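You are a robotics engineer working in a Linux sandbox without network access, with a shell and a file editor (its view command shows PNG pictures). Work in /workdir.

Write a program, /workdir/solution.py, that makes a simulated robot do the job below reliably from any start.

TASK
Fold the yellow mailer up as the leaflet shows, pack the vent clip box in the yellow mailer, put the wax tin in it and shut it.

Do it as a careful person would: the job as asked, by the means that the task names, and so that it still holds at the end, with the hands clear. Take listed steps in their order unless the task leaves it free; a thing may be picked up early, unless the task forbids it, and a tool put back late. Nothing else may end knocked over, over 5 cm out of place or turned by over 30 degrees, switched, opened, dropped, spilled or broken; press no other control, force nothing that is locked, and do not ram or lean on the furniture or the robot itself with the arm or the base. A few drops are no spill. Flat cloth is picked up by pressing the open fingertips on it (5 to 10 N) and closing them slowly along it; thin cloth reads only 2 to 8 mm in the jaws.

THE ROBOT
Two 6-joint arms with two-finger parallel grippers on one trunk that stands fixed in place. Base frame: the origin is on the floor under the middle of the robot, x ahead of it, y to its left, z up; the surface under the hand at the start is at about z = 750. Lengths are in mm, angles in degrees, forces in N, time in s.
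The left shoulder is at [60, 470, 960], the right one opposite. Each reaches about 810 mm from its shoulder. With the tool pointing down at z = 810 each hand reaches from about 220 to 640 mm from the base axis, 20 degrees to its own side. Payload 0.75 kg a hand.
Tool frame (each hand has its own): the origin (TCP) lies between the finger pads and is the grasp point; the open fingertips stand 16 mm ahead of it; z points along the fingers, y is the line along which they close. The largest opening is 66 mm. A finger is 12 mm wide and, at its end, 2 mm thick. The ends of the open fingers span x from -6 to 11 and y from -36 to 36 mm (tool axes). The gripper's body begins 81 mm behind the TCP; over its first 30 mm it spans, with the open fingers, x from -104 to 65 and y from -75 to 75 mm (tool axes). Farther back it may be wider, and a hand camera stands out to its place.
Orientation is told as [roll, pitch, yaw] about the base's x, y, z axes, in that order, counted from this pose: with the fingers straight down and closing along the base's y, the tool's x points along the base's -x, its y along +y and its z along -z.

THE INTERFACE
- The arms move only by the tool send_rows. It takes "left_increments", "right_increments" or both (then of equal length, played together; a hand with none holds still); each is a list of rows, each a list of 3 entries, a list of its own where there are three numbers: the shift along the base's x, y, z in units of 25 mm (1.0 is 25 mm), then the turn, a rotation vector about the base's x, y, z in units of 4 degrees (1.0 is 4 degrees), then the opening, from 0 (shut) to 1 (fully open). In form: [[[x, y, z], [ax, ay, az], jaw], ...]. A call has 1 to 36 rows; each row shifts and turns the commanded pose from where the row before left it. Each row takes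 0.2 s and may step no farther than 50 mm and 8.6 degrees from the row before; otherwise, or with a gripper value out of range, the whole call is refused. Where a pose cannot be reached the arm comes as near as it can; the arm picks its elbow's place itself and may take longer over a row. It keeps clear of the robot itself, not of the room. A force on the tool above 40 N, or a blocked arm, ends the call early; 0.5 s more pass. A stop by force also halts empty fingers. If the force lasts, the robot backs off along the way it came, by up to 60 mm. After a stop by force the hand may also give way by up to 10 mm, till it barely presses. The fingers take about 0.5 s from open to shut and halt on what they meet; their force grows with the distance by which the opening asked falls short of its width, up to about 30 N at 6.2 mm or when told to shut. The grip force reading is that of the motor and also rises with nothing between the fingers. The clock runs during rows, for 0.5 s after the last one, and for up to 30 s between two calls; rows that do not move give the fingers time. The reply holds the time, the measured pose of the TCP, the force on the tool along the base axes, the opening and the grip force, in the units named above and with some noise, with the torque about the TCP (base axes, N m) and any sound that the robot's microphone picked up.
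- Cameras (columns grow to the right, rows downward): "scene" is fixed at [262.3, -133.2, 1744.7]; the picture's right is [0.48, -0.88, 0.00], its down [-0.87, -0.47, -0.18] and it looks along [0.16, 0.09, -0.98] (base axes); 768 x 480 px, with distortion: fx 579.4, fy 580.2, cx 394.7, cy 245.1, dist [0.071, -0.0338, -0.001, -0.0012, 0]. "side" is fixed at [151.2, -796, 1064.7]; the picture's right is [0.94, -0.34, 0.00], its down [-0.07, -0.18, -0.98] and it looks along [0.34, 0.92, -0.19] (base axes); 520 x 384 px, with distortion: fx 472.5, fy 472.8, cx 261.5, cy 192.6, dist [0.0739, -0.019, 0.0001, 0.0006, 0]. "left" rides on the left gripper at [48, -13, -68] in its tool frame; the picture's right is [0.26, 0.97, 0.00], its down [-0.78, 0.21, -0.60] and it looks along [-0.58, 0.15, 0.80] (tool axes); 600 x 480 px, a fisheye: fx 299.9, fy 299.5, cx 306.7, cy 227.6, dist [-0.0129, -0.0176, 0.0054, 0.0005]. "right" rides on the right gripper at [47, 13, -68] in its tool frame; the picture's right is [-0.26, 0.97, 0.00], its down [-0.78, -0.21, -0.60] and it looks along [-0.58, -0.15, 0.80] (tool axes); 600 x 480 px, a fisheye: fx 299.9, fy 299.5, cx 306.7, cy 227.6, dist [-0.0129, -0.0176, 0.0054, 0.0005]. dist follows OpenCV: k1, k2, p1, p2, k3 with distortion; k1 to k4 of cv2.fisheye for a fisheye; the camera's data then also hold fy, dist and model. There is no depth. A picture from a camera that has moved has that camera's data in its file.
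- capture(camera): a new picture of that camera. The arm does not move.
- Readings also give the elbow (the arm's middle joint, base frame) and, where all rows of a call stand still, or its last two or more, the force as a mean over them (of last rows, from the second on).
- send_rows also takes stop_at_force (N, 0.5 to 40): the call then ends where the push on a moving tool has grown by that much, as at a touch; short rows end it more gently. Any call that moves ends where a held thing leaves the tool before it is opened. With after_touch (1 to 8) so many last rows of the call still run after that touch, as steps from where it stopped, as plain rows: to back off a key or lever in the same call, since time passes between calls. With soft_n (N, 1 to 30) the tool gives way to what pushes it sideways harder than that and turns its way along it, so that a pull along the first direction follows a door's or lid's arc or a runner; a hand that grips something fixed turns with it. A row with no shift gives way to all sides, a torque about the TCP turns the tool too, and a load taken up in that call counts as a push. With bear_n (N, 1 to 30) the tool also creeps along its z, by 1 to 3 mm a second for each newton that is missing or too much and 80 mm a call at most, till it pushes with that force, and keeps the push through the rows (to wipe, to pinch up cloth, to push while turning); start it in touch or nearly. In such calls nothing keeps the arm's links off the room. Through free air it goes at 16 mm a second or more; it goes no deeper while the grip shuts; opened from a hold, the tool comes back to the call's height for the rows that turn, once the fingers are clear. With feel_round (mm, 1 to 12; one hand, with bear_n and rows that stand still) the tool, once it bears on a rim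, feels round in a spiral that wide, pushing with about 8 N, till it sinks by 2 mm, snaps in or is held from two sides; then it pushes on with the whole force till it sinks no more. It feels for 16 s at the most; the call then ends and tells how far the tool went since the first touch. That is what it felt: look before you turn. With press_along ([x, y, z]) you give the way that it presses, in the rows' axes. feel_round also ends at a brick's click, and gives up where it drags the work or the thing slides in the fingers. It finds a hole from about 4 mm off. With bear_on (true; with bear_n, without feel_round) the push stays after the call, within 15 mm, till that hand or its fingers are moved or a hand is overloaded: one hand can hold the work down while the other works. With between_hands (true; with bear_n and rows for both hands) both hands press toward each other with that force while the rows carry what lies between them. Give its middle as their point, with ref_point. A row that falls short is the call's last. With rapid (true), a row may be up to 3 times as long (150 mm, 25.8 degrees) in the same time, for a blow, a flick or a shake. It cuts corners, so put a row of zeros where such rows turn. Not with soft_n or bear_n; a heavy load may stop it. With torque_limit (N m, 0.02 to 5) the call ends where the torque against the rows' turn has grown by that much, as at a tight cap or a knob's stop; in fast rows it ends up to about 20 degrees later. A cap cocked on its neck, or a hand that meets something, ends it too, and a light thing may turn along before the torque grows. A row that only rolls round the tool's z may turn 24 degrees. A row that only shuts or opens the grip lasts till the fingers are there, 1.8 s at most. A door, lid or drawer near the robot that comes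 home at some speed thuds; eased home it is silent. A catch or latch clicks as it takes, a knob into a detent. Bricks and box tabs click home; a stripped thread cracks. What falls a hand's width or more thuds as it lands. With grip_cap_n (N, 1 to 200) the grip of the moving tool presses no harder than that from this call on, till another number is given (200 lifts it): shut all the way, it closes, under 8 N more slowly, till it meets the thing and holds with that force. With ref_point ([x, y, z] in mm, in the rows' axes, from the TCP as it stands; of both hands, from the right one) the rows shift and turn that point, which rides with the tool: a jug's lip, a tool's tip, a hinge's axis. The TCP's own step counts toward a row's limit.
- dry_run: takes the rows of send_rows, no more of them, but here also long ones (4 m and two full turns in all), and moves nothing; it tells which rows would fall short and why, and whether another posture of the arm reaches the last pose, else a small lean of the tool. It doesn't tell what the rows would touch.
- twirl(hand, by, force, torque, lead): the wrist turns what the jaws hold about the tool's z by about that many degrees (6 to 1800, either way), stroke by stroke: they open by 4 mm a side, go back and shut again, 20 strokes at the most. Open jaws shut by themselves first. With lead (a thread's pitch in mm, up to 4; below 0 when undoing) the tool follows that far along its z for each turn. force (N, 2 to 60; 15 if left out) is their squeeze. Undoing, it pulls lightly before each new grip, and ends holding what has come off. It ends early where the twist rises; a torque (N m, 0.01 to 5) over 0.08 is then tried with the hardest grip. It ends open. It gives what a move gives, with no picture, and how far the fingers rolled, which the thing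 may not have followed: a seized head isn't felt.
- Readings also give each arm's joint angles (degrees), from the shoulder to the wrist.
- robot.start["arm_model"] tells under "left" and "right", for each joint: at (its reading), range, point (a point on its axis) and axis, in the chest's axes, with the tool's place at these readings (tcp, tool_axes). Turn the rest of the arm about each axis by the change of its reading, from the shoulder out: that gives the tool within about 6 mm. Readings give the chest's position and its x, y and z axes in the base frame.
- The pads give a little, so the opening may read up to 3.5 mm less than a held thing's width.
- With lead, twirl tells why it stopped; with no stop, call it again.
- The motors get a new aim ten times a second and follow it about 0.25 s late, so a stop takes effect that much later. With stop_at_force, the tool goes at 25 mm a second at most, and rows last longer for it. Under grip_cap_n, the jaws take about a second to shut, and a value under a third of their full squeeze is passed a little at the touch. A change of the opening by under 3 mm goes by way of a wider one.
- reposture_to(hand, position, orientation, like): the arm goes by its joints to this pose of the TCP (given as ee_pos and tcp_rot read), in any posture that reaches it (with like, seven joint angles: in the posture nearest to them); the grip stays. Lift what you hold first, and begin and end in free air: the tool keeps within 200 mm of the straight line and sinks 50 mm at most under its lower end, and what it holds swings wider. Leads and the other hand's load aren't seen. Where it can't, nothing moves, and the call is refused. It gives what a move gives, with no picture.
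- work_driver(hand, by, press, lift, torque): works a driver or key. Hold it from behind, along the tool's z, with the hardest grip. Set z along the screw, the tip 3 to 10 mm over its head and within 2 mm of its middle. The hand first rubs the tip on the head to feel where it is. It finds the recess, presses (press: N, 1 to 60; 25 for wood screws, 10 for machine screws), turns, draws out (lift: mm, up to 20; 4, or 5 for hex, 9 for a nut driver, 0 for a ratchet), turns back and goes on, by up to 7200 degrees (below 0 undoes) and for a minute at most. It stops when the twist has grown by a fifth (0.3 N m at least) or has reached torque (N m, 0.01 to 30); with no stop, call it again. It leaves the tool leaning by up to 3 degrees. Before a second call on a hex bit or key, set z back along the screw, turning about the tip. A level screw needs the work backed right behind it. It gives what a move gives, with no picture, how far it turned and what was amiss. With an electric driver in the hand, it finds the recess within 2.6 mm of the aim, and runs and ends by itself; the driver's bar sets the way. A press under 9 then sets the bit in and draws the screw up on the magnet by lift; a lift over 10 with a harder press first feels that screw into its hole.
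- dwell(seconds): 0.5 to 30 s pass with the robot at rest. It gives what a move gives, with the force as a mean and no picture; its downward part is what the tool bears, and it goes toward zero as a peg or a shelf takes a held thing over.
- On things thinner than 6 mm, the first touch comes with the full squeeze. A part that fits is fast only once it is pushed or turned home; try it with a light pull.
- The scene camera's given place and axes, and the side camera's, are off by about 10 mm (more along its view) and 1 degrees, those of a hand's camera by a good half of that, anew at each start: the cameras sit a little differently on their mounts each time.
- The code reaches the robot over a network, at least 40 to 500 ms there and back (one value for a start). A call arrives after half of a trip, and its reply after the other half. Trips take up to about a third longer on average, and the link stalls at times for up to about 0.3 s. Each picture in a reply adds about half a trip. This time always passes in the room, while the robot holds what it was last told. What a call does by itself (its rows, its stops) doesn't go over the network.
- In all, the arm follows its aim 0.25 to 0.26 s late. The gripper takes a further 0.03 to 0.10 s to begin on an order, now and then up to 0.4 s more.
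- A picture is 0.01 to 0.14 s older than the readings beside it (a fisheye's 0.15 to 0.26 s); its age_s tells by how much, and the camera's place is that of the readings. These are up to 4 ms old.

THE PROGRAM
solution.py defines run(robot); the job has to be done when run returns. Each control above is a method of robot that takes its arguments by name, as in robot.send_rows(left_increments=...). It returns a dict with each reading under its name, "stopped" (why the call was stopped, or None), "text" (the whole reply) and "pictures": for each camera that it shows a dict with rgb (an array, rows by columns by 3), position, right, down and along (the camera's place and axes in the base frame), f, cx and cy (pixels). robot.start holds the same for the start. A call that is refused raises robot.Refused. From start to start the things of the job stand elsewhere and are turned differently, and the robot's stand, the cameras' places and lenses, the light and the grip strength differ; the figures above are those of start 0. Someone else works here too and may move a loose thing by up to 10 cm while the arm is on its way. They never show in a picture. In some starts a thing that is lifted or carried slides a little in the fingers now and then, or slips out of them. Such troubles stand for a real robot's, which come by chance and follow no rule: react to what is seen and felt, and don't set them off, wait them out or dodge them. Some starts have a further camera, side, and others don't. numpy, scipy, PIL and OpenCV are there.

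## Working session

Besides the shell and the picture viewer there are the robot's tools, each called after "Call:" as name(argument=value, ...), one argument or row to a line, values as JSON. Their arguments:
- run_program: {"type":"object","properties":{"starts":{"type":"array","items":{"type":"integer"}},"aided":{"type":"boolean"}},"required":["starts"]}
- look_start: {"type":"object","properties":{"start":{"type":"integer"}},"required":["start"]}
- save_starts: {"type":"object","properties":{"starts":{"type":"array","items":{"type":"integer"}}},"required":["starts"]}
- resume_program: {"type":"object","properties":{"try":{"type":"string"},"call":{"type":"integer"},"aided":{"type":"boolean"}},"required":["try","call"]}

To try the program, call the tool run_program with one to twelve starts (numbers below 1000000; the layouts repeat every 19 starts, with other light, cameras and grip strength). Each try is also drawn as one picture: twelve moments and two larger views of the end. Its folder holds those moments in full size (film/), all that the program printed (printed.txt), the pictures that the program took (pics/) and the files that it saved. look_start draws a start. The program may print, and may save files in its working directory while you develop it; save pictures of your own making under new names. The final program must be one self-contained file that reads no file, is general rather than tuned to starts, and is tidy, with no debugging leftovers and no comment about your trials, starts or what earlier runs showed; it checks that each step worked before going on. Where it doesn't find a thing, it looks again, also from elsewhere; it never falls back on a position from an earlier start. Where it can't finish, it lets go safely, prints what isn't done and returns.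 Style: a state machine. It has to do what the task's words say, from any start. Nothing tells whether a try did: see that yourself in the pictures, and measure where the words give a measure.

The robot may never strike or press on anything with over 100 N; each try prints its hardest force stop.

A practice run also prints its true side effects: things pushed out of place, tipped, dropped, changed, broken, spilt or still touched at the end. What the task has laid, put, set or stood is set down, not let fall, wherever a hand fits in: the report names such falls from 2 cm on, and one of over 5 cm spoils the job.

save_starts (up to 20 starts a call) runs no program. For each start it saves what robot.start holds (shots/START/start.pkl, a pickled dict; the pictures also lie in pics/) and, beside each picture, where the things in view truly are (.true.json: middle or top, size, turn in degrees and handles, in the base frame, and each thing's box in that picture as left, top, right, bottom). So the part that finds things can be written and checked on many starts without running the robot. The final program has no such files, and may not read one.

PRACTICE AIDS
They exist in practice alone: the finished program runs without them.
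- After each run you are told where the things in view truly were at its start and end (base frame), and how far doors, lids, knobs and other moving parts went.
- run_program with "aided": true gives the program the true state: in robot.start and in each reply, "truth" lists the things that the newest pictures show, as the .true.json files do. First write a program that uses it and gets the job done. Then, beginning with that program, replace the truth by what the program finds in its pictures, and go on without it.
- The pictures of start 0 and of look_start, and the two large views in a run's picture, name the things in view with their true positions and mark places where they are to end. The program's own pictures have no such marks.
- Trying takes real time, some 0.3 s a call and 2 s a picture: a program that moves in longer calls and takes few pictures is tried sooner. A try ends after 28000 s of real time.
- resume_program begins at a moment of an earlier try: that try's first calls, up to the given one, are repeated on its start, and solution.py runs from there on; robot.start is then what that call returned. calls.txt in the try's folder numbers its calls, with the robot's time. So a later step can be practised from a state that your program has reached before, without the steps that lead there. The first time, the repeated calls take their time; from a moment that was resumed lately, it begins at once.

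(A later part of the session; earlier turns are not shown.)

```bash
cd /workdir; cat prog/72_folds.py
```

```text
# ---------------------------------------------------------------- the folding moves

CREASE_TIME = 7.0       # a crease that is held bent for this long springs back less


class Folder(Bench):
    """The hands' moves on the mailer. Each begins in free air beside it."""

    def press(self, arm, local, force):
        """Hold the card down with the fingertips, so that the force reads about this much."""
        self.holding[arm.hand] = 'press'
        self.body.send(self.path(arm).to(local, push=(0, 0, 16 - force), speed=5).wait(2))
        more = np.clip(force - arm.force[2], -8, 12)
        self.body.send(self.path(arm).to(push=(0, 0, 16 - force - more), rows=2).wait(1))
        self.note('press', more, arm.force[2])

    def pinch(self, arm, how):
        """Shut the fingers on the card that stands between them."""
        self.holding[arm.hand] = how
        self.body.send(self.path(arm).to(gap=0, rows=3).wait(2))
        if arm.width < 1.0:
            raise Trouble('the fingers missed the %s' % how)

    def let_go(self, *arms):
        """End the hands' holds on the mailer, and take them to rest."""
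        paths = []
        for arm in arms:
            how, path = self.holding.pop(arm.hand, None), self.path(arm)
            if how:
                path.to(path.reached, push=NO_PUSH, rows=2)
            if how == 'press':
                path.by((0, 0, 15), speed=8).by((-10, -25, 60))
            elif how == 'side':
                path.to(gap=30, rows=2).to(astride(50, -89, 6), speed=12).to(astride(80, -91, 14), speed=12).by((-20, -70, 30))
            elif how == 'loose side':
                path.to(astride(26, out=4), gap=12, rows=2).to(astride(17, -79, 3), gap=40, rows=8)
                for stage in ROLL[:-3:-1]:
                    path.to(rolling(*stage), gap=stage[-1], speed=5)
                path.through([cupping(outer) for outer in (90, 75, 60, 50)], gap=56, speed=7).by((0, -50, 20))
            elif how:
                path.to(gap=30, rows=2).to(backed(path.here, 100 if how == 'lid' else 60), speed=15).by((-10, -90, 10))
            paths += [path] if how else []
        if paths:
            self.body.move(*paths)
        self.rest(*arms)

    def back_off(self, arm):
        """Draw a hand that may be touching the card back along its fingers, and then out to its side."""
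        path = self.path(arm)
        balls = hand_balls(arm, arm.width)
        if (card_distance(apply(inverse(self.frame) @ arm.tool, balls[:, :3]), self.angles) - balls[:, 3]).min() < 45:
            draw = -70 * path.here[:3, 2]
            if arm.tool[0, 3] < self.table.edge + 50:
                draw[0] = max(draw[0], 0)
            self.body.move(path.by(draw, speed=8).by((0, -70, 20), speed=15))

    def drag_blank(self):
        """Slide the blank under both hands to its working place."""
        body, hold = self.body, pressing(30, -110, 2, 31, 0)
        body.move(*(self.path(arm).swing(lifted(hold, 70), gap=FULL_GAP) for arm in self.arms))
        self.look()
        body.move(*(self.path(arm).to(lifted(hold, 70)).to(lifted(hold, 13)) for arm in self.arms), within=1.5)
        self.holding = dict.fromkeys(HANDS, 'press')
        body.send(*(self.path(arm).to(hold, push=(0, 0, -7), speed=4).wait(1) for arm in self.arms))
        way = [between(self.frame, self.home, t) @ inverse(self.frame) for t in np.linspace(0, 1, 7)[1:]]
        shifts = [(way[-1] @ arm.tool - arm.tool)[:3, 3] for arm in self.arms]
        goals = [arm.tool[:3, 3] + shift * (1 + min(0.45, 6 / np.linalg.norm(shift))) for arm, shift in zip(self.arms, shifts)]
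        body.send(*(Path(arm).through([step @ arm.aim for step in way], speed=9).wait(1) for arm in self.arms))
        for _ in range(3):
            misses = [(goal - arm.tool[:3, 3]) * (1, 1, 0) for arm, goal in zip(self.arms, goals)]
            if np.abs(misses).max() > 1.2:
                body.send(*(Path(arm).by(0.8 * miss, speed=3).wait(1) for arm, miss in zip(self.arms, misses)))
        self.see('dragged', a=self.left)
        self.frame = self.home
        self.let_go(*self.arms)

    def hook_front(self, depth):
        """Hook a finger under the front wall where it overhangs the table, and bend it up."""
        body, left, right, path = self.body, self.left, self.right, self.path
        v, hold = -35, pressing(12, -25, 2, 36, 10)
        body.move(path(left).swing(lifted(hold, 60), gap=50).to(lifted(hold, 12)),
                  path(right).swing(hooking((-109, v, 80), 12, 8), gap=FULL_GAP).to(hooking((-109, v, 20), 12, 8)), within=1.5)
        self.press(left, hold, 27)

        def hook(lean):
            z = max(-8, 4 - FULL_GAP * sin(lean))
            way = path(right).to(hooking((-109, v, 3), lean - 1, 8), speed=6).to(hooking((-107, v, z), lean, 8), speed=4).wait(1)
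            way.to(hooking((depth - 105, v, z + 1), lean + 2, 8), speed=2).wait(1)
            way.to(hooking((depth - 102, v, 2), lean + 4, 8), speed=3).to(hooking((depth - 98, v, 12), lean + 7, 10), speed=3)
            for angle, back, out in ((30, 25, 12), (45, 30, 14), (60, 28, 15), (80, 24, 15)):
                way.to(hooking(on_front(angle, 47, v), back, out), speed=5,
                       push=crease_force(angle, 0, 180, 55) * np.array((sin(angle), 0, cos(angle))))
            return way.wait(2)

        lean = next((lean for lean in (13, 11, 9) if body.reaches(hook(lean))), 7)
        self.note('lean', lean)
        self.expect({'front': 34})
        body.send(hook(lean))
        self.see('front up', a=right, y=33)
        body.move(path(right).to(hooking((-103, v, 34), 25, 15), push=NO_PUSH, speed=8).by((-5, -10, 60)))

    def crease_back(self):
        """Hold the back wall down and tip the floor up about their crease, then lay the floor down again."""
        body, left, right, path = self.body, self.left, self.right, self.path
        v, hold = -40, pressing(85, -35, 2, 38, 40)
        over = path(left)
        if self.holding.pop('left', None):
            over.by((0, 0, 25), push=NO_PUSH, speed=8)
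        else:
            over.swing(lifted(hold, 70))
        body.move(over.to(lifted(hold, 25), gap=20).to(lifted(hold, 10)),
                  path(right).swing(hooking((-108, v, 90), 20, 12), gap=FULL_GAP).to(hooking((-105, v, 18), 20, 12), speed=12),
                  within=1.5)
        self.press(left, hold, 29)

        def tilting(angle):
            share = min(1, angle / 30)
            point = np.array((-86, v, 18)) * (1 - share) + share * np.array((-71, v, 33))
            return hooking(apply(about((HALF_DEPTH, 0, 0), Y, angle), point), 30 - angle / 4, 12 + angle / 8)

        def riding(angle):
            return moved((76 - 76 * cos(angle), 0, 76 * sin(angle)), ON_FLAP)

        lift = path(right)
        for angle in range(0, 76, 5):
            lift.to(tilting(angle), push=np.array((sin(angle + 20), 0, cos(angle + 20))) * (1 + angle / 40), speed=8)
        self.expect({'back': 39})
        body.send(lift.wait(20))
        self.see('tilted', a=right, y=33)
        body.send(path(right).through([tilting(angle) for angle in (65, 55, 45)], push=NO_PUSH, speed=10).by((-15, 0, 45)))
        del self.holding['left']
        body.move(path(right).to(hooking((-60, -130, 180), 15, 15)).swing(REST),
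                  path(left).by((0, 0, 30), push=NO_PUSH, speed=6).by((30, -60, 60)).to(lifted(riding(42), 60), gap=62).to(riding(52)))
        body.send(path(left).through([riding(angle) for angle in np.linspace(47, 5, 8)], speed=8))
        self.press(left, ON_FLAP, 29)

    def hold_flap(self, arm, force):
        """Hold the mailer down by the flat side flap on this hand's side."""
        if arm.hand not in self.holding:
            self.body.move(self.path(arm).swing(moved((0, -30, 60), ON_FLAP), gap=62).to(lifted(ON_FLAP, 12)))
            self.press(arm, ON_FLAP, force)

    def bend_front(self, limit):
        """Bend the front wall well past upright, so that it springs back to about upright."""
        body, arm, path = self.body, self.right, self.path
        v, rest = 30, self.angles['front']
        start = on_front(max(rest - 12, 18), 61, v)
        body.move(path(arm).swing(hooking(start + (-3, -60, 85), 20, 10), gap=FULL_GAP).by((0, 60, -20)).to(hooking(start, 20, 10), speed=12))
        push = path(arm)
        for angle, r, back in ((30, 48, 25), (45, 46, 30), (60, 47, 28), (80, 50, 24), (100, 50, 20), (120, 50, 18), (limit, 50, 18)):
            if angle > rest - 8:
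                push.to(hooking(on_front(angle, r, v), back, 10), speed=6,
                        push=crease_force(angle, 30, 180, 52) * np.array((sin(angle), 0, cos(angle))))
        body.send(push.wait(2))
        self.see('front bent', a=arm, y=33)
        body.dwell(CREASE_TIME)
        self.expect({'front': 0.59 * limit})
        self.expect({'left front ear': -5, 'right front ear': -5}, 4)
        body.move(path(arm).through([hooking(on_front(angle, 50, v), 18, 10) for angle in (120, 100, 80, 70)], push=NO_PUSH, speed=12)
                  .by((0, 0, 50)).by((0, -110, 20)))

    def bend_back(self, limit):
        """Reach in behind the lid from the side and bend the back wall well past upright."""
        body, arm, path = self.body, self.right, self.path
        rest = self.angles['back']
        stages = [stage for stage in ((45, 146, -58, 70, 8, -40), (55, 140, -58, 68, 20, -38), (70, 110, -58, 62, 36, -35),
                                      (88, 70, -58, 52, 42, -30), (105, 54, -55, 42, 40, -22), (120, 52, -55, 35, 35, -10),
                                      (limit, 52, -55, 30, 30, 0)) if stage[0] > rest]
        entry = poking(on_back(rest, 148, -58, 28), 70, 5, -40)
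        beside = moved((0, -85, 0), entry)
        body.move(path(arm).swing(moved((-90, -40, 70), beside), gap=0).to(beside).to(entry, speed=15))
        push = path(arm)
        for angle, r, v, tilt, toward, roll in stages:
            push.to(poking(on_back(angle, r, v, 3), tilt, toward, roll), speed=6,
                    push=crease_force(angle, 40, 180, r) * np.array((-sin(angle), 0, cos(angle))))
        body.send(push.wait(2))
        self.see('back bent', a=arm)
        body.dwell(CREASE_TIME)
        self.expect({'back': 0.58 * limit})
        back = path(arm)
        for angle, tilt, toward in ((120, 35, 35), (100, 45, 40), (85, 50, 42), (72, 55, 42)):
            back.to(poking(on_back(angle, 52, -60, 3), tilt, toward, -20), push=NO_PUSH, speed=12)
        body.move(back.by((10, -100, 20)).by((-40, -50, 40)))

    def fold_ear(self, arm, wall):
        body, path = self.body, self.path
        ear, way, rest = 'right %s ear' % wall, (-1 if wall == 'front' else 1), self.angles[wall]

        def at(angle, e=32, off=2.5, flex=0):
            angles = {wall: rest + flex, ear: angle}
            return poking(behind(ear, angles, way * (HALF_DEPTH + 18), -EAR_HINGE - e, off), 52, 0), inward(ear, angles)

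        body.move(path(arm).swing(lifted(at(0, 75, 22)[0], 25), gap=0).to(at(0, 30, 22)[0], speed=12))
        push = path(arm)
        for angle in (-5, 20, 40, 60, 80, 100, 115, 130, 142):
            place, normal = at(angle, flex=8 * min(1, angle / 60))
            push.to(place, push=crease_force(max(angle, 0), 0, 53, 32) * normal, speed=6)
        self.expect({'%s %s ear' % (arm.hand, wall): 85})
        body.send(push.wait(2))
        self.see(wall + ' ear', a=arm)
        body.dwell(CREASE_TIME)
        body.move(path(arm).through([at(angle, flex=4)[0] for angle in (120, 100, 80)], push=NO_PUSH, speed=10).by((0, -75, 15)))

    def get_under_first(self, arm):
        """Tip the mailer up by its front wall, so that this hand can get under the flap on its side."""
        body, path, holder, pinch = self.body, self.path, self.other(arm), pinching(self.angles['front'])
        body.move(path(holder).swing(moved((0, -30, 0), backed(pinch, 85)), gap=30).to(backed(pinch, 38), speed=15),
                  path(arm).swing(moved((0, -50, 50), UNDER_FLAP), gap=0), within=1.5)
        body.move(path(holder).to(pinch, speed=10))
        self.pinch(holder, 'front wall')
        body.move(path(arm).to(moved((0, -32, 0), UNDER_FLAP)), path(holder).to(lifted(pinch, 34), speed=6))
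        self.see('lifted', a=arm)
        self.holding[arm.hand] = 'flap'
        body.move(path(arm).to(UNDER_FLAP, speed=8))
        body.send(path(holder).to(pinch, speed=6).wait(1))
        self.let_go(holder)
        self.expect({arm.hand + ' outer': 7, arm.hand + ' top': 5, arm.hand + ' inner': 4}, 4)

    def clamp_ears(self, arm):
        """Pull both walls upright by the ears on this hand's side, and hold the mailer down by them."""
        body, path, angles = self.body, self.path, self.angles
        first = np.array([angles['front'], angles['back'], (angles[arm.hand + ' front ear'] + angles[arm.hand + ' back ear']) / 2])
        place, gap = on_ears(*first)
        body.move(path(arm).swing(moved((0, -40, 60), place), gap=gap).to(lifted(place, 35)).to(lifted(place, 10), speed=12), within=1.5)
        self.holding[arm.hand] = 'ears'
        clamp = path(arm).to(place, speed=4).to(push=(0, 0, -6), rows=2)
        aim = np.array([88.0, 89.0, 104.0])
        for t in np.linspace(0.1, 1, 10):
            place, gap = on_ears(*first + (aim + (5, 5, 0) - first) * t)
            clamp.to(place, gap=gap, push=(0, 0, -6 - 6 * t))
        self.expect({'front': 86, 'back': 86}, 8)
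        self.expect({arm.hand + ' front ear': 103, arm.hand + ' back ear': 103}, 8)
        for _ in range(4):
            place, gap = on_ears(*aim)
            body.send(clamp.wait(2).to(place, gap=gap, push=(0, 0, -9), rows=3).wait(2))
            self.see('clamped', a=arm)
            self.look()
            walls = np.array([self.angles['front'], self.angles['back']])
            if 80 < walls.min() and walls.max() < 88.5:       # past upright, a wall would stand in the side's way
                return
            aim[:2] += np.clip(85.5 - walls, -5, 3)
            clamp = path(arm)
        if walls.max() > 89.5:
            raise Trouble('the walls lean inward')

    def hold_side(self, arm):
        """Take hold of a finished side."""
        self.body.move(self.path(arm).swing(moved((-20, -50, 30), astride(80, -91, 14)), gap=30).to(astride(80, -91, 14)), within=1.5)
        self.body.move(self.path(arm).to(astride(50, -89, 6), speed=12).to(astride(24), speed=10), within=1.5)
        self.pinch(arm, 'side')

    def get_under_second(self, arm):
        """Tip the mailer up by its finished side, so that this hand can get under the other flap."""
        body, path, holder = self.body, self.path, self.other(arm)
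        body.move(path(arm).swing(moved((0, -50, 50), UNDER_FLAP), gap=0), within=1.5)
        body.move(path(arm).to(moved((0, -32, 0), UNDER_FLAP)),
                  path(holder).to(lifted(about((0, -HALF_WIDTH - CARD / 2, 0), X, 11) @ astride(24), 8), speed=3))
        self.see('lifted', a=arm)
        self.holding[arm.hand] = 'flap'
        body.move(path(arm).to(UNDER_FLAP, speed=8))

    def bear_on_side(self, arm):
        grip = astride(24)
        self.body.send(self.path(arm).to(about(grip[:3, 3] + TIP * grip[:3, 2], X, -4) @ grip, speed=3).to(push=(0, 0, -7), rows=2).wait(1))

    def roll_side(self, arm):
        """Stand the outer wall up, roll the inner one over the ears and press its tabs home."""
        body, path, hand = self.body, self.path, arm.hand
        if hand in self.holding:
            roll, stages = path(arm), ROLL
        else:
            body.move(path(arm).swing(moved((0, -50, 20), cupping(50)), gap=56), within=2)
            roll, stages = path(arm).through([cupping(outer) for outer in (50, 60, 75, 90)], speed=7), ROLL[-2:]
        for stage in stages:
            roll.to(rolling(*stage), gap=stage[-1], speed=7)
        self.expect({hand + ' outer': 44, hand + ' top': 44, hand + ' inner': 60})
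        body.send(roll.wait(1))
        self.see('90 72', hand, a=arm, y=-arm.side * 20)
        self.holding[hand], body.heard = 'loose side', ''
        body.send(path(arm).to(astride(17, -79, 3), gap=40, speed=4).to(astride(26, out=4), gap=12, rows=8).wait(2))
        self.see('in', hand, a=arm)
        if self.seat_tabs(arm):
            self.holding[hand] = 'side'
            self.expect({hand + ' outer': 90, hand + ' top': 82, hand + ' inner': 98})
            self.expect({hand + ' front ear': 90, hand + ' back ear': 90}, 2)
        else:
            self.note('no click')
            self.let_go(arm)

    def seat_tabs(self, arm):
        """Stroke down the doubled wall, then squeeze it and roll the hand, which draws the inner wall down."""
        body, path = self.body, self.path
        for _ in range(3):
            body.send(path(arm).to(gap=7).wait(2).to(astride(17, out=4), push=(0, 0, -8), rows=6).wait(1))
            self.see('stroked', a=arm)
            body.send(path(arm).to(gap=1).wait(2).to(astride(19, out=-5), rows=6).wait(2))
            self.see('rolled', a=arm)
            if 'click' in body.heard:
                return True
            body.send(path(arm).to(gap=12, push=NO_PUSH).wait(2).to(astride(27, out=4), rows=4))
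        return False

    def hold_lid(self, arm):
        if self.holding.get(arm.hand) != 'lid':
            hold = on_lid(self.angles['back'])
            self.body.move(self.path(arm).swing(moved((-10, -80, 10), backed(hold, 105)), gap=40).to(backed(hold, 100)), within=2)
            self.body.move(self.path(arm).to(hold, speed=15), within=1.5)
            self.pinch(arm, 'lid')
            upright = pose(on_lid(86)[:3, :3], on_lid(89)[:3, 3])
            self.body.send(self.path(arm).to(push=(0, 0, -8), rows=3).to(upright, push=(0, 0, -12), speed=4, rows=2).wait(1))

    def fold_wing(self, arm):
        body, path = self.body, self.path
        start = at_wing(0, 42, 10)
        body.move(path(arm).swing(moved((-10, -100, 15), start), gap=10).by((35, 30, 0)).to(moved((14, 0, 0), start), speed=12), within=2)
        fold = path(arm)
        for angle, toward, gap in ((0, 42, 10), (30, 35, 14), (60, 25, 33), (90, 14, 42), (120, 8, 36), (140, 6, 26), (156, 5, 12)):
            fold.to(at_wing(angle, toward, gap), gap=gap, speed=6)
        self.expect({arm.hand + ' wing': 90})
        body.send(fold.wait(2))
        self.see('wing', a=arm)
        body.dwell(CREASE_TIME)
        back = path(arm)
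        for angle, toward, gap in ((140, 6, 28), (120, 8, 38), (90, 10, 46), (70, 10, 50)):
            back.to(at_wing(angle, toward, gap), gap=gap, speed=10)
        body.move(back.by((0, -70, 15)))

    def crease_tuck(self, arm):
        """From the hold on the lid: take the tuck and turn it about its crease."""
        body, path = self.body, self.path
        body.move(path(arm).to(push=NO_PUSH, rows=2).to(gap=14, rows=2).to(with_tuck(0, 0), speed=8), within=1.5)
        self.pinch(arm, 'tuck')
        self.expect({'tuck': 48})
        self.expect({'lid': 0}, 3)
        body.send(path(arm).to(push=(0, 0, -8), rows=3).wait(1).through([with_tuck(7, tuck) for tuck in (10, 25, 40, 55, 70, 85)], push=(2, 0, -10), speed=6).wait(2))
        self.see('tuck', a=arm)
        body.dwell(CREASE_TIME / 2)
        body.send(path(arm).through([with_tuck(5, tuck) for tuck in (70, 52)], push=(0, 0, -3), speed=8).to(gap=24, push=NO_PUSH, rows=3))
        del self.holding[arm.hand]
        body.move(path(arm).to(backed(with_tuck(5, 52), 55), speed=12).by((0, -110, 10)))

    def close_lid(self, arm):
        """Squeeze the tuck toward the lid, bring both down so that the tuck enters behind the front wall, and press."""
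        body, path = self.body, self.path
        lid, tuck = self.angles['lid'] + self.angles['back'] - 90, self.angles['tuck']
        start = lid_hand(on_tuck(lid, tuck), -10, 21)
        body.move(path(arm).swing(moved((-25, -110, 65), start), gap=40).to(moved((-15, 0, 60), start)).to(lifted(start, 10), speed=12), within=1.5)
        self.holding[arm.hand] = 'press'
        self.expect({'lid': 90, 'tuck': 88})
        self.expect({'back': 90, 'front': 86}, 3)
        fold = path(arm).to(start, speed=4)
        for tuck, lean, gap in ((65, -10, 38), (80, -10, 36), (95, -12, 33), (108, -14, 28)):
            fold.to(lid_hand(on_tuck(10, tuck), lean, gap / 2 + 0.7), gap=gap, push=(1, 0, -5), speed=3)
        for lid, tuck, push in ((12, 118, 5), (25, 118, 6), (36, 118, 5), (47, 118, 3), (58, 118, 2), (72, 112, 2)):
            place, gap = on_corner(lid, tuck)
            fold.to(place, gap=gap, push=(0, 0, -push), speed=4)
            if lid in (12, 58, 72): body.send(fold.wait(1)); self.see('%d %d' % (lid, tuck), 'left', a=arm); fold = path(arm)
        for lid, lean, gap in ((73, 18, 36), (80, 10, 46), (86, 10, 48), (91, 12, 48)):
            fold.to(lid_hand(on_top(lid), lean, -gap / 2 - 0.7), gap=gap, push=(0, 0, -3 - (lid - 60) / 5), speed=4)
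        body.send(fold.wait(2))
        self.see('home', a=arm)
        body.send(path(arm).to(lid_hand(on_top(91), 24, -24.7), speed=4).to(lid_hand(on_top(91), 24, -13.7), gap=26, rows=6).wait(2))
        self.see('squared', a=arm)
        body.dwell(CREASE_TIME)
        body.send(path(arm).to(lid_hand(on_top(91), 24, -20.7), gap=40, rows=3))
```

```bash
cd /workdir; cat prog/10_geo.py prog/30_model.py prog/50_motion.py
```

```text
import copy
import math
import re
from collections import Counter

import cv2
import numpy as np
from scipy.optimize import least_squares
from scipy.spatial import ConvexHull
from scipy.spatial.transform import Rotation as Rot

HANDS = ('left', 'right')
SIDE = {'left': 1.0, 'right': -1.0}
X, Y, Z = np.eye(3)
DOWN = np.diag([-1.0, 1.0, -1.0])
TIP = 16.0


def unit(v):
    v = np.asarray(v, float)
    return v / np.linalg.norm(v)


def turn(axis, degrees):
    """Rotation matrix about a unit axis."""
    return cv2.Rodrigues(np.asarray(axis, float) * math.radians(degrees))[0]


def from_rotvec(degrees):
    return cv2.Rodrigues(np.radians(np.asarray(degrees, float)))[0]


def to_rotvec(matrix):
    return Rot.from_matrix(matrix).as_rotvec(degrees=True)


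def pose(rotation=None, position=(0, 0, 0)):
    t = np.eye(4)
    if rotation is not None:
        t[:3, :3] = rotation
    t[:3, 3] = position
    return t


def inverse(t):
    return pose(t[:3, :3].T, -t[:3, :3].T @ t[:3, 3])


def apply(t, points):
    return np.asarray(points, float) @ t[:3, :3].T + t[:3, 3]


def about(point, axis, degrees):
    """The motion that turns about the line through point along axis."""
    r = turn(axis, degrees)
    point = np.asarray(point, float)
    return pose(r, point - r @ point)


def from_rpy(rpy):
    return Rot.from_euler('xyz', rpy, degrees=True).as_matrix() @ DOWN


def to_rpy(rotation):
    return Rot.from_matrix(rotation @ DOWN).as_euler('xyz', degrees=True)


def reading_pose(reply, hand):
    return pose(from_rpy(reply[hand + '_tcp_rot']), reply[hand + '_ee_pos'])


class Lens:
    """Maps between rays in a camera's frame (right, down, along) and pixels."""

    def __init__(self, picture):
        self.f = np.array([picture['f'], picture.get('fy', picture['f'])], float)
        self.c = np.array([picture['cx'], picture['cy']], float)
        self.fisheye = picture.get('model') == 'fisheye'
        self.dist = np.array(picture.get('dist', np.zeros(5)), float)

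    def project(self, points):
        p = np.asarray(points, float)
        k = self.dist
        if self.fisheye:
            r = np.maximum(np.hypot(p[..., 0], p[..., 1]), 1e-9)
            th = np.arctan2(r, p[..., 2])
            t2 = np.minimum(th * th, 2.4)
            scale = th * (1 + t2 * (k[0] + t2 * (k[1] + t2 * (k[2] + t2 * k[3])))) / r
            return p[..., :2] * scale[..., None] * self.f + self.c
        z = np.maximum(p[..., 2], 1e-3)
        x, y = p[..., 0] / z, p[..., 1] / z
        r2 = np.minimum(x * x + y * y, 1.5)
        g = 1 + r2 * (k[0] + r2 * (k[1] + r2 * k[4]))
        xd = x * g + 2 * k[2] * x * y + k[3] * (r2 + 2 * x * x)
        yd = y * g + k[2] * (r2 + 2 * y * y) + 2 * k[3] * x * y
        return np.stack([xd, yd], -1) * self.f + self.c

    def rays(self, pixels):
        d = (np.asarray(pixels, float) - self.c) / self.f
        k = self.dist
        if self.fisheye:
            rd = np.maximum(np.linalg.norm(d, axis=-1), 1e-9)
            th = rd.copy()
            for _ in range(8):
                t2 = th * th
                th = rd / (1 + t2 * (k[0] + t2 * (k[1] + t2 * (k[2] + t2 * k[3]))))
            return np.concatenate([d * (np.sin(th) / rd)[..., None], np.cos(th)[..., None]], -1)
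        p = np.concatenate([d, np.ones(d.shape[:-1] + (1,))], -1)
        for _ in range(8):
            p[..., :2] += d - (self.project(p) - self.c) / self.f
        return p / np.linalg.norm(p, axis=-1, keepdims=True)


def camera_pose(picture):
    axes = np.array([picture['right'], picture['down'], picture['along']], float).T
    u, _, vt = np.linalg.svd(axes)
    return pose(u @ vt, picture['position'])


# ---------------------------------------------------------------- the mailer as hinged panels

TABLE, CARD = 750.0, 3.0
HALF_DEPTH, HALF_WIDTH, WALL = 46.5, 93.2, 59.2
EAR_HINGE, WING_HINGE = 90.0, 82.0
LID_HINGE, TUCK_HINGE = HALF_DEPTH + WALL, 195.4
TOP_HINGE, INNER_HINGE = 152.3, 159.1


def mirrored(half):
    """A whole outline from its left half."""
    return list(half) + [(u, -v) for u, v in reversed(half)]


def make_panels():
    """For each panel: its parent, a point of its crease, the crease's axis and the outline, all in the flat blank."""
    panels = {
        'floor': (None, (0, 0), Z, mirrored([(-HALF_DEPTH, HALF_WIDTH), (HALF_DEPTH, HALF_WIDTH)])),
        'front': ('floor', (-HALF_DEPTH, 0), Y,
                  mirrored([(-95, 2), (-100, 8.8), (-105.1, 10), (-105.1, EAR_HINGE), (-HALF_DEPTH, EAR_HINGE)])),
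        'back': ('floor', (HALF_DEPTH, 0), -Y, mirrored([(HALF_DEPTH, EAR_HINGE), (LID_HINGE, EAR_HINGE)])),
        'lid': ('back', (LID_HINGE, 0), -Y, mirrored([(LID_HINGE, WING_HINGE), (TUCK_HINGE, WING_HINGE)])),
        'tuck': ('lid', (TUCK_HINGE, 0), -Y,
                 mirrored([(TUCK_HINGE, 76.7), (234, 76.7), (242, 74.6), (247.4, 69), (249.4, 61)]))}
    ear = [(50.5, EAR_HINGE), (50.5, 128.7), (54, 132), (87.7, 132), (103, 107.5), (103.5, EAR_HINGE)]
    for hand, s in SIDE.items():
        for name, parent, crease, outline in (
                ('front ear', 'front', EAR_HINGE, [(-u, v) for u, v in ear]),
                ('back ear', 'back', EAR_HINGE, ear),
                ('outer', 'floor', HALF_WIDTH,
                 [(-47.7, HALF_WIDTH), (-47.7, TOP_HINGE), (47.7, TOP_HINGE), (47.7, HALF_WIDTH)]),
                ('top', hand + ' outer', TOP_HINGE,
                 [(-44, TOP_HINGE), (-43.7, INNER_HINGE), (43.7, INNER_HINGE), (44, TOP_HINGE)]),
                ('inner', hand + ' top', INNER_HINGE,
                 [(-43.7, INNER_HINGE), (-41, 216.2), (41, 216.2), (43.7, INNER_HINGE)]),
                ('wing', 'lid', WING_HINGE, [(109.4, WING_HINGE), (112.3, 93.6), (118.9, 105.1), (134, 121.5),
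                                             (146.8, 132), (171.7, 132), (188.9, WING_HINGE)])):
            panels[hand + ' ' + name] = (parent, (0, s * crease), s * X, [(u, s * v) for u, v in outline])
    return {name: (parent, np.r_[point, CARD / 2], axis, np.array(outline, float))
            for name, (parent, point, axis, outline) in panels.items()}


PANELS = make_panels()
CREASES = [name for name in PANELS if name != 'floor']


def panel_poses(angles):
    """For each panel, the motion from its place in the flat blank to its place at these crease angles."""
    poses = {'floor': np.eye(4)}
    for name in CREASES:
        parent, point, axis, _ = PANELS[name]
        poses[name] = poses[parent] @ about(point, axis, angles.get(name, 0.0))
    return poses


def flat_pose(x, y, yaw):
    """A frame on the table; the mailer's lies under the middle of its floor, with u away from the robot."""
    return pose(turn(Z, yaw), (x, y, TABLE))


def flat_place(frame):
    return np.array([frame[0, 3], frame[1, 3], math.degrees(math.atan2(frame[1, 0], frame[0, 0]))])


BORDERS = {name: ConvexHull(panel[3]).equations for name, panel in PANELS.items()}


def outside(name, points):
    """How far points of the flat blank lie outside a panel (below zero inside)."""
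    return (points[..., :2] @ BORDERS[name][:, :2].T + BORDERS[name][:, 2]).max(-1)


def card_distance(points, angles):
    """The distance from points in the mailer's frame to the nearest card."""
    local = {name: apply(inverse(t), points) for name, t in panel_poses(angles).items()}
    return np.min([np.hypot(np.maximum(outside(name, p), 0), p[..., 2] - CARD / 2) for name, p in local.items()], 0)


# ---------------------------------------------------------------- moving the arms

FULL_GAP = 66.0
NO_PUSH = (0, 0, 0)
MIRROR = np.diag([1.0, -1.0, 1.0, 1.0])
SAG = np.array([0, 0.148, 0.125, 0.5, 0.45, 0.3])          # degrees per N m of weight
PLAY = np.array([0.15, 0.19, 0.15, 0.14, 0.17, 0.08])      # degrees a joint trails by friction
PLAY_BY_LOAD = np.array([0, 0.078, 0.07, 0.1, 0.2, 0])
STIFFNESS = np.array([1.5, 4.6, 4.0, 0.5, 1.5, 0.5])       # N m per degree


class Trouble(Exception):
    """A step could not be done."""


class Refusal(Trouble):
    """The robot would not make a move."""


class Arm:
    """One arm: its true pose from the readings, and commands that make up for sag and friction."""

    def __init__(self, hand, reply):
        self.hand = hand
        self.side = SIDE[hand]
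        self.bias = np.zeros(6)
        self.mount = NOMINAL_MOUNT[hand]
        self.gap = FULL_GAP
        self.read(reply)
        self.reset()

    def read(self, reply):
        near = np.delete(np.array(reply[self.hand + '_joint angles'], float), 2)
        self.q = solve_joints(self.hand, reading_pose(reply, self.hand), near)
        self.width = reply[self.hand + '_width']
        self.grip = reply[self.hand + '_grasp_force']
        self.force = np.array(reply[self.hand + '_ft_force'], float)

    def reset(self):
        self.goal = self.q.copy()
        self.trail = np.zeros(6)
        self.push = np.zeros(3)
        self.sent = self.command(self.q, self.trail, self.push)

    @property
    def tool(self):
        return tool_pose(self.hand, self.q + self.bias)

    @property
    def aim(self):
        return tool_pose(self.hand, self.goal + self.bias)

    @property
    def lag(self):
        return np.linalg.norm(self.tool[:3, 3] - self.aim[:3, 3])

    @property
    def camera(self):
        return self.tool @ self.mount

    def command(self, q, trail, push):
        weight = weight_torques(self.hand, q)
        torque = jacobian(self.hand, q)[:3].T @ push * (0.18 / math.pi)
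        return q + SAG * weight + trail * (PLAY + PLAY_BY_LOAD * np.abs(weight)) + torque / STIFFNESS

    def rows(self, steps, free):
        """Rows for steps of (true pose, gap in mm, push in N)."""
        rows = []
        last = self.q if free else self.goal
        before = tool_pose(self.hand, self.sent)
        for target, self.gap, self.push in steps:
            self.goal = solve_joints(self.hand, target, self.goal + self.bias) - self.bias
            self.trail = np.clip(self.trail + (self.goal - last) / 0.12, -1, 1)
            last = self.goal
            self.sent = self.command(self.goal, self.trail, self.push)
            after = tool_pose(self.hand, self.sent)
            rows.append([((after[:3, 3] - before[:3, 3]) / 25).tolist(),
                         (to_rotvec(after[:3, :3] @ before[:3, :3].T) / 4).tolist(),
                         float(np.clip(self.gap / FULL_GAP, 0, 1))])
            before = after
        return rows

    def learn(self):
        """After a move through free air, what is left of the error is put down to the command."""
        self.sent = self.sent + 0.7 * (self.q - self.goal)


class Path:
    """Steps for one arm, one for each row, built up from where the arm was last sent.

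    With a frame, poses and pushes are given in it, written for the right hand and mirrored for the left.
    """

    def __init__(self, arm, frame=None):
        self.arm = arm
        self.flip = MIRROR if frame is not None and arm.side > 0 else np.eye(4)
        self.frame = np.eye(4) if frame is None else frame @ self.flip
        self.end, self.gap, self.push = arm.aim, arm.gap, arm.push
        self.steps = []

    @property
    def here(self):
        return inverse(self.frame) @ self.end @ self.flip

    @property
    def reached(self):
        return inverse(self.frame) @ self.arm.tool @ self.flip

    def to(self, target=None, gap=None, push=None, speed=25.0, rows=1):
        target = self.end if target is None else self.frame @ target @ self.flip
        gap = self.gap if gap is None else gap
        push = self.push if push is None else self.frame[:3, :3] @ np.asarray(push, float)
        length = np.linalg.norm(target[:3, 3] - self.end[:3, 3])
        angle = np.linalg.norm(to_rotvec(target[:3, :3] @ self.end[:3, :3].T))
        count = max(rows, math.ceil(length / speed), math.ceil(angle / min(5.5, 1.0 + speed / 2)))
        for k in range(1, count + 1):
            t = k / count
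            self.steps.append((between(self.end, target, t), self.gap + (gap - self.gap) * t,
                               self.push + (push - self.push) * t))
        self.end, self.gap, self.push = target, gap, push
        return self

    def swing(self, target, gap=None):
        """Go to a pose joint by joint, so that the wrist turns the way that its range allows."""
        hand = self.arm.hand
        first, last = usual_joints(hand, self.end), usual_joints(hand, self.frame @ target @ self.flip)
        poses = [tool_pose(hand, q) for q in np.linspace(first, last, int(np.abs(last - first).max() / 5) + 2)[1:]]
        return self.through([inverse(self.frame) @ p @ self.flip for p in poses], gap=gap, push=NO_PUSH, speed=30)

    def by(self, shift, **options):
        return self.to(pose(None, shift) @ self.here, **options)

    def through(self, targets, **options):
        for target in targets:
            self.to(target, **options)
        return self

    def wait(self, rows):
        self.steps += [(self.end, self.gap, self.push)] * rows
        return self


class Body:
    """The robot's two arms and its cameras."""

    def __init__(self, robot):
        self.robot = robot
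        self.arms = {hand: Arm(hand, robot.start) for hand in HANDS}
        self.heard = ''

    def read(self, reply):
        self.heard += reply['text']
        for arm in self.arms.values():
            arm.read(reply)

    def send(self, *paths, free=False):
        """Play the paths together. Free paths touch nothing, so their errors can be learnt from."""
        count = max(len(path.steps) for path in paths)
        arms = [path.wait(count - len(path.steps)).arm for path in paths]
        first = 0
        while first < count:
            before = [dict(vars(arm)) for arm in arms]
            rows = {path.arm.hand + '_increments': path.arm.rows(path.steps[first:first + 36], free and first == 0)
                    for path in paths}
            try:
                reply = self.robot.send_rows(**rows)
            except self.robot.Refused as refusal:
                for arm, state in zip(arms, before):
                    vars(arm).update(state)
                raise Refusal('a move was refused (%s)' % refusal)
            self.read(reply)
            short = max(map(float, re.findall(r'short by ([\d.]+) mm', reply['text'])), default=0.0)
            if reply['stopped'] or short > 6 or max(arm.lag for arm in arms) > (25 if free else 60):
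                for arm in arms:
                    arm.reset()
                if 'left the tool' not in (reply['stopped'] or ''):
                    raise Trouble('a move ended early (%s)' % (reply['stopped'] or 'the hand did not get there'))
                first += max(1, int(re.search(r'row (\d+)', reply['stopped']).group(1)))
            else:
                first += 36
        for arm in arms if free else ():
            arm.learn()

    def reaches(self, path):
        """Whether the arm could follow the start of a path without meeting the robot or its own limits."""
        rows = copy.copy(path.arm).rows(path.steps[:36], False)
        return 'fall short' not in self.robot.dry_run(**{path.arm.hand + '_increments': rows})['text']

    def move(self, *paths, within=None):
        """Move through free air, and if asked settle to within so many mm."""
        self.send(*(path.wait(1) for path in paths), free=True)
        for _ in range(3 if within else 0):
            late = [path.arm for path in paths if path.arm.lag > within]
            if late:
                self.send(*(Path(arm).wait(2) for arm in late), free=True)

    def dwell(self, seconds):
        self.read(self.robot.dwell(seconds=seconds))

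    def picture(self, camera):
        return self.robot.capture(camera=camera)['pictures'][camera]
```

```bash
cd /workdir; cat prog/60_poses.py prog/70_bench.py
```

```text
# ---------------------------------------------------------------- tool poses in the mailer's frame

def sin(degrees):
    return math.sin(math.radians(degrees))


def cos(degrees):
    return math.cos(math.radians(degrees))


def leaning(tilt, toward=0.0):
    """The way from the fingertips to the wrist: tilt off upright, toward 0 = to the right, 90 = away from the robot."""
    return np.array([sin(tilt) * sin(toward), -sin(tilt) * cos(toward), cos(tilt)])


def tip_at(point, shaft, camera_side, y=0.0):
    """The right hand's pose with the point y of the line between its fingertips at this place."""
    return pose(facing(-np.asarray(shaft, float), camera_side), point) @ pose(None, (-FINGER_X, -y, -TIP))


def pressing(u, v, z, tilt, toward):
    """Both fingertips level at height z, the hand leaning outward."""
    shaft = leaning(tilt, toward)
    return tip_at((u, v, z + 5 * sin(tilt)), shaft, shaft * (1, 1, 0))


def slanted(back, out):
    """The way from the fingertips to the wrist, leaning by these angles toward the robot and outward."""
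    return unit((-math.tan(math.radians(back)), -math.tan(math.radians(out)), 1))


def on_front(angle, r, v, off=2.0):
    """A point r up the front wall and off outside its middle plane."""
    return np.array([-HALF_DEPTH - r * cos(angle) - off * sin(angle), v, CARD / 2 + r * sin(angle) - off * cos(angle)])


def lifted(local, height):
    return pose(None, (0, 0, height)) @ local


def on_back(angle, r, v, off=2.0):
    return on_front(angle, r, v, off) * (-1, 1, 1)


def poking(point, tilt, toward, roll=0.0, y=0.0):
    """The fingertips at this point, the hand leaning outward with its camera underneath, then rolled."""
    shaft = leaning(tilt, toward)
    return tip_at(point, shaft, turn(shaft, roll) @ leaning(90, toward), y)


def hooking(point, back, out):
    """The near finger's tip at this point, the open hand closing along the mailer's depth."""
    return tip_at(point, slanted(back, out), -Y, FULL_GAP / 2)


def backed(local, distance):
    """A tool pose drawn back along its fingers."""
    return local @ pose(None, (0, 0, -distance))


def behind(panel, angles, u, v, off=2.0):
    """The point that lies off mm behind a panel's middle plane, at (u, v) of the flat blank."""
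    return apply(panel_poses(angles)[panel], (u, v, CARD / 2 - off))


def inward(panel, angles):
    """The way in which a panel is pushed to fold it."""
    return panel_poses(angles)[panel][:3, 2]


def crease_force(angle, rest, length, r):
    """The force (N) that holds a crease of this length at this angle, r mm from it."""
    return min(angle - rest, 0.5 * angle) * length * 0.022 / r


def pinching(angle):
    """The front wall, standing at this angle, between the fingers."""
    return tip_at(on_front(angle, 30, -35, 0), turn(Y, angle - 90) @ leaning(18, 0), -Y)


def on_ears(front, back, ear):
    """Pose and gap with which the fingers lie across the top edges of both ears."""
    angles = {'front': front, 'back': back, 'right front ear': ear, 'right back ear': ear}
    near, far = (behind('right %s ear' % wall, angles, way * (HALF_DEPTH + 46.2), -EAR_HINGE - 34, 0)
                 for wall, way in (('front', -1), ('back', 1)))
    middle, line = (near + far) / 2, far - near
    level = poking(middle, 66, 0) @ pose(None, (-8, 0, 15))
    return about(middle, Y, -math.degrees(math.atan2(line[2], line[0]))) @ level, line[0] - 15


# Stages of rolling a side: the outer wall's angle, that of the two creases above it, how far along the inner
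# wall the finger lies, the hand's lean outward and toward the robot, and the gap.
ROLL = ((20, 4, 42, 48, -5, 0), (35, 8, 42, 48, -3, 0), (52, 14, 42, 46, 0, 10), (70, 24, 42, 42, 4, 35),
        (84, 36, 42, 36, 9, 54), (88, 47, 42, 28, 14, 54), (90, 60, 43, 18, 21, 48), (90, 72, 46, 10, 27, 40))


def rolling(outer, inner, s, out, back, gap):
    """One finger behind the inner wall; the other comes to lie behind the outer wall."""
    angles = {'right outer': outer, 'right top': inner, 'right inner': inner}
    point = behind('right inner', angles, -10 + inner / 8, -INNER_HINGE - s, 2.5)
    return tip_at(point, slanted(back, out), -X, gap / 2 + 0.7)


def cupping(outer):
    """The fingers round a side that is curled but leans outward."""
    lean = 90 - outer
    middle = apply(about((0, -HALF_WIDTH, CARD / 2), X, lean), (-4, -74, 48))
    return tip_at(middle, slanted(17 - lean / 2, 23 + lean * 2 / 3), -X)


def astride(z, v=-89, out=0):
    """A side wall between the fingers."""
    return tip_at((12 - z / 2, v, z), slanted(29, out), -X)


def on_lid(back=88):
    """The upright lid between the fingers, which reach down past the tuck."""
    return tip_at(behind('lid', {'back': back}, LID_HINGE + 72, -22, 0), turn(Y, 90 - back) @ leaning(25, 0), -Y)


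def at_wing(angle, toward, gap, back=88, e=32):
    """The near fingertip behind a lid wing; the far finger passes behind the lid."""
    angles = {'back': back, 'right wing': angle}
    point = behind('right wing', angles, LID_HINGE + 50, -WING_HINGE - e, 2.2)
    return poking(point, 66, toward, 0, gap / 2 + 0.7)


def with_tuck(lid, tuck):
    """The tuck between the fingers, which came down on it when it stood upright."""
    upright = tip_at(behind('tuck', {'back': 88}, TUCK_HINGE + 14, -22, 0), turn(Y, 2) @ leaning(22, 0), -Y)
    return panel_poses({'back': 88, 'lid': lid, 'tuck': tuck})['tuck'] @ inverse(panel_poses({'back': 88})['tuck']) @ upright


def on_tuck(lid, tuck):
    """A point on the tuck's outside."""
    return behind('tuck', {'back': 90, 'lid': lid, 'tuck': tuck}, TUCK_HINGE + 19, -18, 2.0)


def on_top(lid, s=19, off=2.0):
    """A point on the lid's outside, s mm from the tuck's crease."""
    return behind('lid', {'back': 90, 'lid': lid}, TUCK_HINGE - s, -18, off)


def lid_hand(point, lean, y):
    """The hand above the lid, closing along the mailer's depth and leaning toward the robot."""
    return tip_at(point, turn(Y, -lean) @ leaning(14 - min(lean, 10) / 3, 0), -Y, y)


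def on_corner(lid, tuck):
    """Pose and gap with the near fingertip on the tuck and the far one on the lid."""
    near, far = on_tuck(lid, tuck), on_top(lid)
    line = far - near
    return lid_hand((near + far) / 2, math.degrees(math.atan2(line[2], line[0])), 0), np.linalg.norm(line)


def packing(place, height):
    """The fingertips at this height over a place (x, y, yaw), the hand leaning back from the way that yaw points."""
    along = turn(Z, place[2]) @ X
    return tip_at((place[0], place[1], height), Z * cos(17) - along * sin(17), along)


def moved(shift, local):
    return pose(None, shift) @ local


def hand_balls(arm, gap):
    """Balls (x, y, z, radius in the tool's frame) that together fill the hand."""
    balls = [(0, 0, -125, 36), (0, 0, -175, 36), (-81, 0, -106, 33), (54, -13 * arm.side, -79, 19)]
    for side in (1, -1):
        balls += [(FINGER_X, side * (gap / 2 + 1 + back / 4), TIP - back, 4 + back / 4) for back in (0, 10, 22, 40, 62)]
        balls += [(x, side * y, -92, 16) for x in (-10, 10) for y in (20, 42, 62)]
    return np.array(balls, float)


REST = poking((-10, -215, 150), 48, -15)
ON_FLAP = pressing(0, -162, 2, 36, 0)
UNDER_FLAP = tip_at((-12, -202, 9), slanted(-5, 45), -X)
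GATE = packing((-35, -225, 0), 100)


# ---------------------------------------------------------------- knowing where things are

class Bench:
    """The robot at its table: what it knows of the mailer and the things, and its ways of looking."""

    def __init__(self, robot):
        self.body = Body(robot)
        self.left, self.right = self.arms = tuple(self.body.arms[hand] for hand in HANDS)
        self.frame = self.home = self.scene = self.table = None
        self.angles = dict.fromkeys(CREASES, 0.0)
        self.slack = {}         # creases that may have sprung since the last look, and by about how much
        self.locked = ()        # walls that the sides hold upright
        self.holding = {}       # for each hand that holds the mailer: how it holds it
        self.carried = None     # the thing in a hand, that hand's arm, and the pose in which it took the thing

    def path(self, arm):
        return Path(arm, self.frame)

    def other(self, arm):
        return self.left if arm is self.right else self.right

    def park(self, x=290, y=340):
        self.body.move(*(Path(arm).swing(pose(DOWN, (x, y * arm.side, 1050)), gap=FULL_GAP) for arm in self.arms))

    def rest(self, *arms, shift=(0, 0, 0)):
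        """Take hands to where they wait beside the mailer and look at it."""
        self.body.move(*(Path(arm, self.home).swing(moved(shift, REST), gap=FULL_GAP) for arm in arms))

    def find_blank(self):
        """The flat blank's rough place, and the scene picture with its camera's pose in the blank's frame."""
        for x, y in ((290, 340), (250, 480), (330, 430)):
            self.park(x, y)
            picture = self.body.picture('scene')
            place, score = search_blank(picture, camera_pose(picture))
            camera, edges = fit_blank(picture, inverse(flat_pose(*place)) @ camera_pose(picture))
            if score > 0.8 and edges:
                return place, picture, camera
        raise Trouble('the flat mailer is not seen')

    def calibrate(self):
        """Measure the arms' and cameras' errors against the flat blank."""
        place, scene_picture, scene = self.find_blank()
        above = flat_pose(place[0], np.clip(place[1], -70, 70), place[2] / 2)
        views, mounts = [], {}
        for arm in self.arms:
            shots = []
            for at, along, camera_side in (((20, -70, 150), (0, 0.2, -1), (-1, 0, 0)),
                                           ((30, -60, 90), (0.3, 0.7, -1), (-1, 0, 0)),
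                                           ((-10, -40, 80), (0.1, 0.5, -1), (-0.3, -1, 0)),
                                           ((-20, -90, 80), (0.1, -0.1, -1), (-0.5, -1, 0)),
                                           ((0, -70, 90), (0.6, 0.3, -1), (-1, -0.3, 0))):
                self.body.move(Path(arm, above).to(pose(facing(along, camera_side), at)).wait(1))
                shots.append((self.body.picture(arm.hand), arm.width, arm.q))
            self.body.move(Path(arm).to(pose(DOWN, (290, 340 * arm.side, 1000))))
            mounts[arm.hand], share = fit_fingers([shot[:2] for shot in shots], NOMINAL_MOUNT[arm.hand])
            for picture, _, q in shots:
                seen, edges = fit_blank(picture, inverse(flat_pose(*place)) @ tool_pose(arm.hand, q) @ mounts[arm.hand])
                if edges:
                    views.append((arm.hand, q, seen))
            if share < 0.6 or sum(view[0] == arm.hand for view in views) < 3:
                raise Trouble('the %s camera could not be measured' % arm.hand)
        frame, parts, errors = solve_calibration(views, mounts, place)
        self.note('calib', np.abs(errors).max(0), len(views), parts['left'][0], parts['right'][0])
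        again = fit_blank(self.body.picture('scene'), scene)[0]
        if np.abs(errors).max() > 5 or np.linalg.norm(apply(again @ inverse(scene), np.zeros(3))) > 1.5:
            raise Trouble('the views of the flat mailer do not agree')
        for arm in self.arms:
            arm.bias, arm.mount = parts[arm.hand]
        self.frame, self.scene = frame, frame @ scene
        self.table = Table(scene_picture, self.scene, frame)
        if self.table.edge is None:
            raise Trouble("the table's edge is not seen")
        self.home = flat_pose(self.table.edge + 95, np.clip(frame[1, 3], -10, 30), 0)

    def expect(self, angles, slack=25):
        """Note where creases should now stand; a wide slack has the next look try their whole range."""
        self.angles.update(angles)
        self.slack.update(dict.fromkeys(angles, slack))

    def look(self):
        """Measure the mailer's place and its slack creases with the scene camera and both hand cameras."""
        for shift in ((-40, -50, 30), (0, -20, 80), None):
            views = [View(self.body.picture('scene'), self.scene)]
            views += [View(self.body.picture(arm.hand), arm.camera) for arm in self.arms]
            fit = Fit(views, self.frame, self.angles, self.slack).settle()
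            if fit.share < 0.65:
                anew = Fit(views, self.frame, self.angles, self.slack)
                anew.search(views[0])
                fit = max(fit, anew.settle(), key=lambda f: f.count)
            self.seen(fit)
            if fit.share > 0.5 and fit.count > 80 and fit.doubt[:2].max() < 2:
                self.frame, self.angles = fit.state(fit.x)
                self.slack = {name: min(slack, 6) for name, slack in self.slack.items()}
                return
            idle = [arm for arm in self.arms if arm.hand not in self.holding]
            if shift is None or not idle:
                raise Trouble('the mailer is not seen as expected')
            self.rest(*idle, shift=shift)

    def spot(self, thing, arm, near, foot=TABLE, reach=120, least=0.65):
        """A thing's place as a hand's camera sees it near a point, or None."""
        picture = self.body.picture(arm.hand)
        fingers = finger_mask(picture, arm.mount, arm.width)
        place = thing.find(picture, arm.camera, around(near, reach), foot, fingers, least)
        self.spotted(thing, place, arm.hand)
        return place

    def find(self, thing):
        """A thing's place on the table: from above, else with the hands elsewhere, else with their cameras."""
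        area = (self.table.edge + 15, 620, -420, 420)
        for x, y in ((None, None), (290, 340), (250, 480)):
            if x:
                self.park(x, y)
            place = thing.find(self.body.picture('scene'), self.scene, area, TABLE)
            self.spotted(thing, place, 'scene')
            if place is not None:
                return place
        for arm in self.arms:
            for x, y in ((330, 260), (450, 260), (300, 120)):
                self.body.move(Path(arm).to(pose(DOWN, (x, y * arm.side, 1030))))
                place = self.spot(thing, arm, (x + 70, y * arm.side), reach=150, least=thing.least)
                if place is not None:
                    self.park()
                    return place
            self.park()
        raise Trouble('the %s is not seen' % thing.name)

    def note(self, *words): pass
    def seen(self, fit): pass
    def spotted(self, thing, place, camera): pass
    def see(self, *a, **k): pass
```

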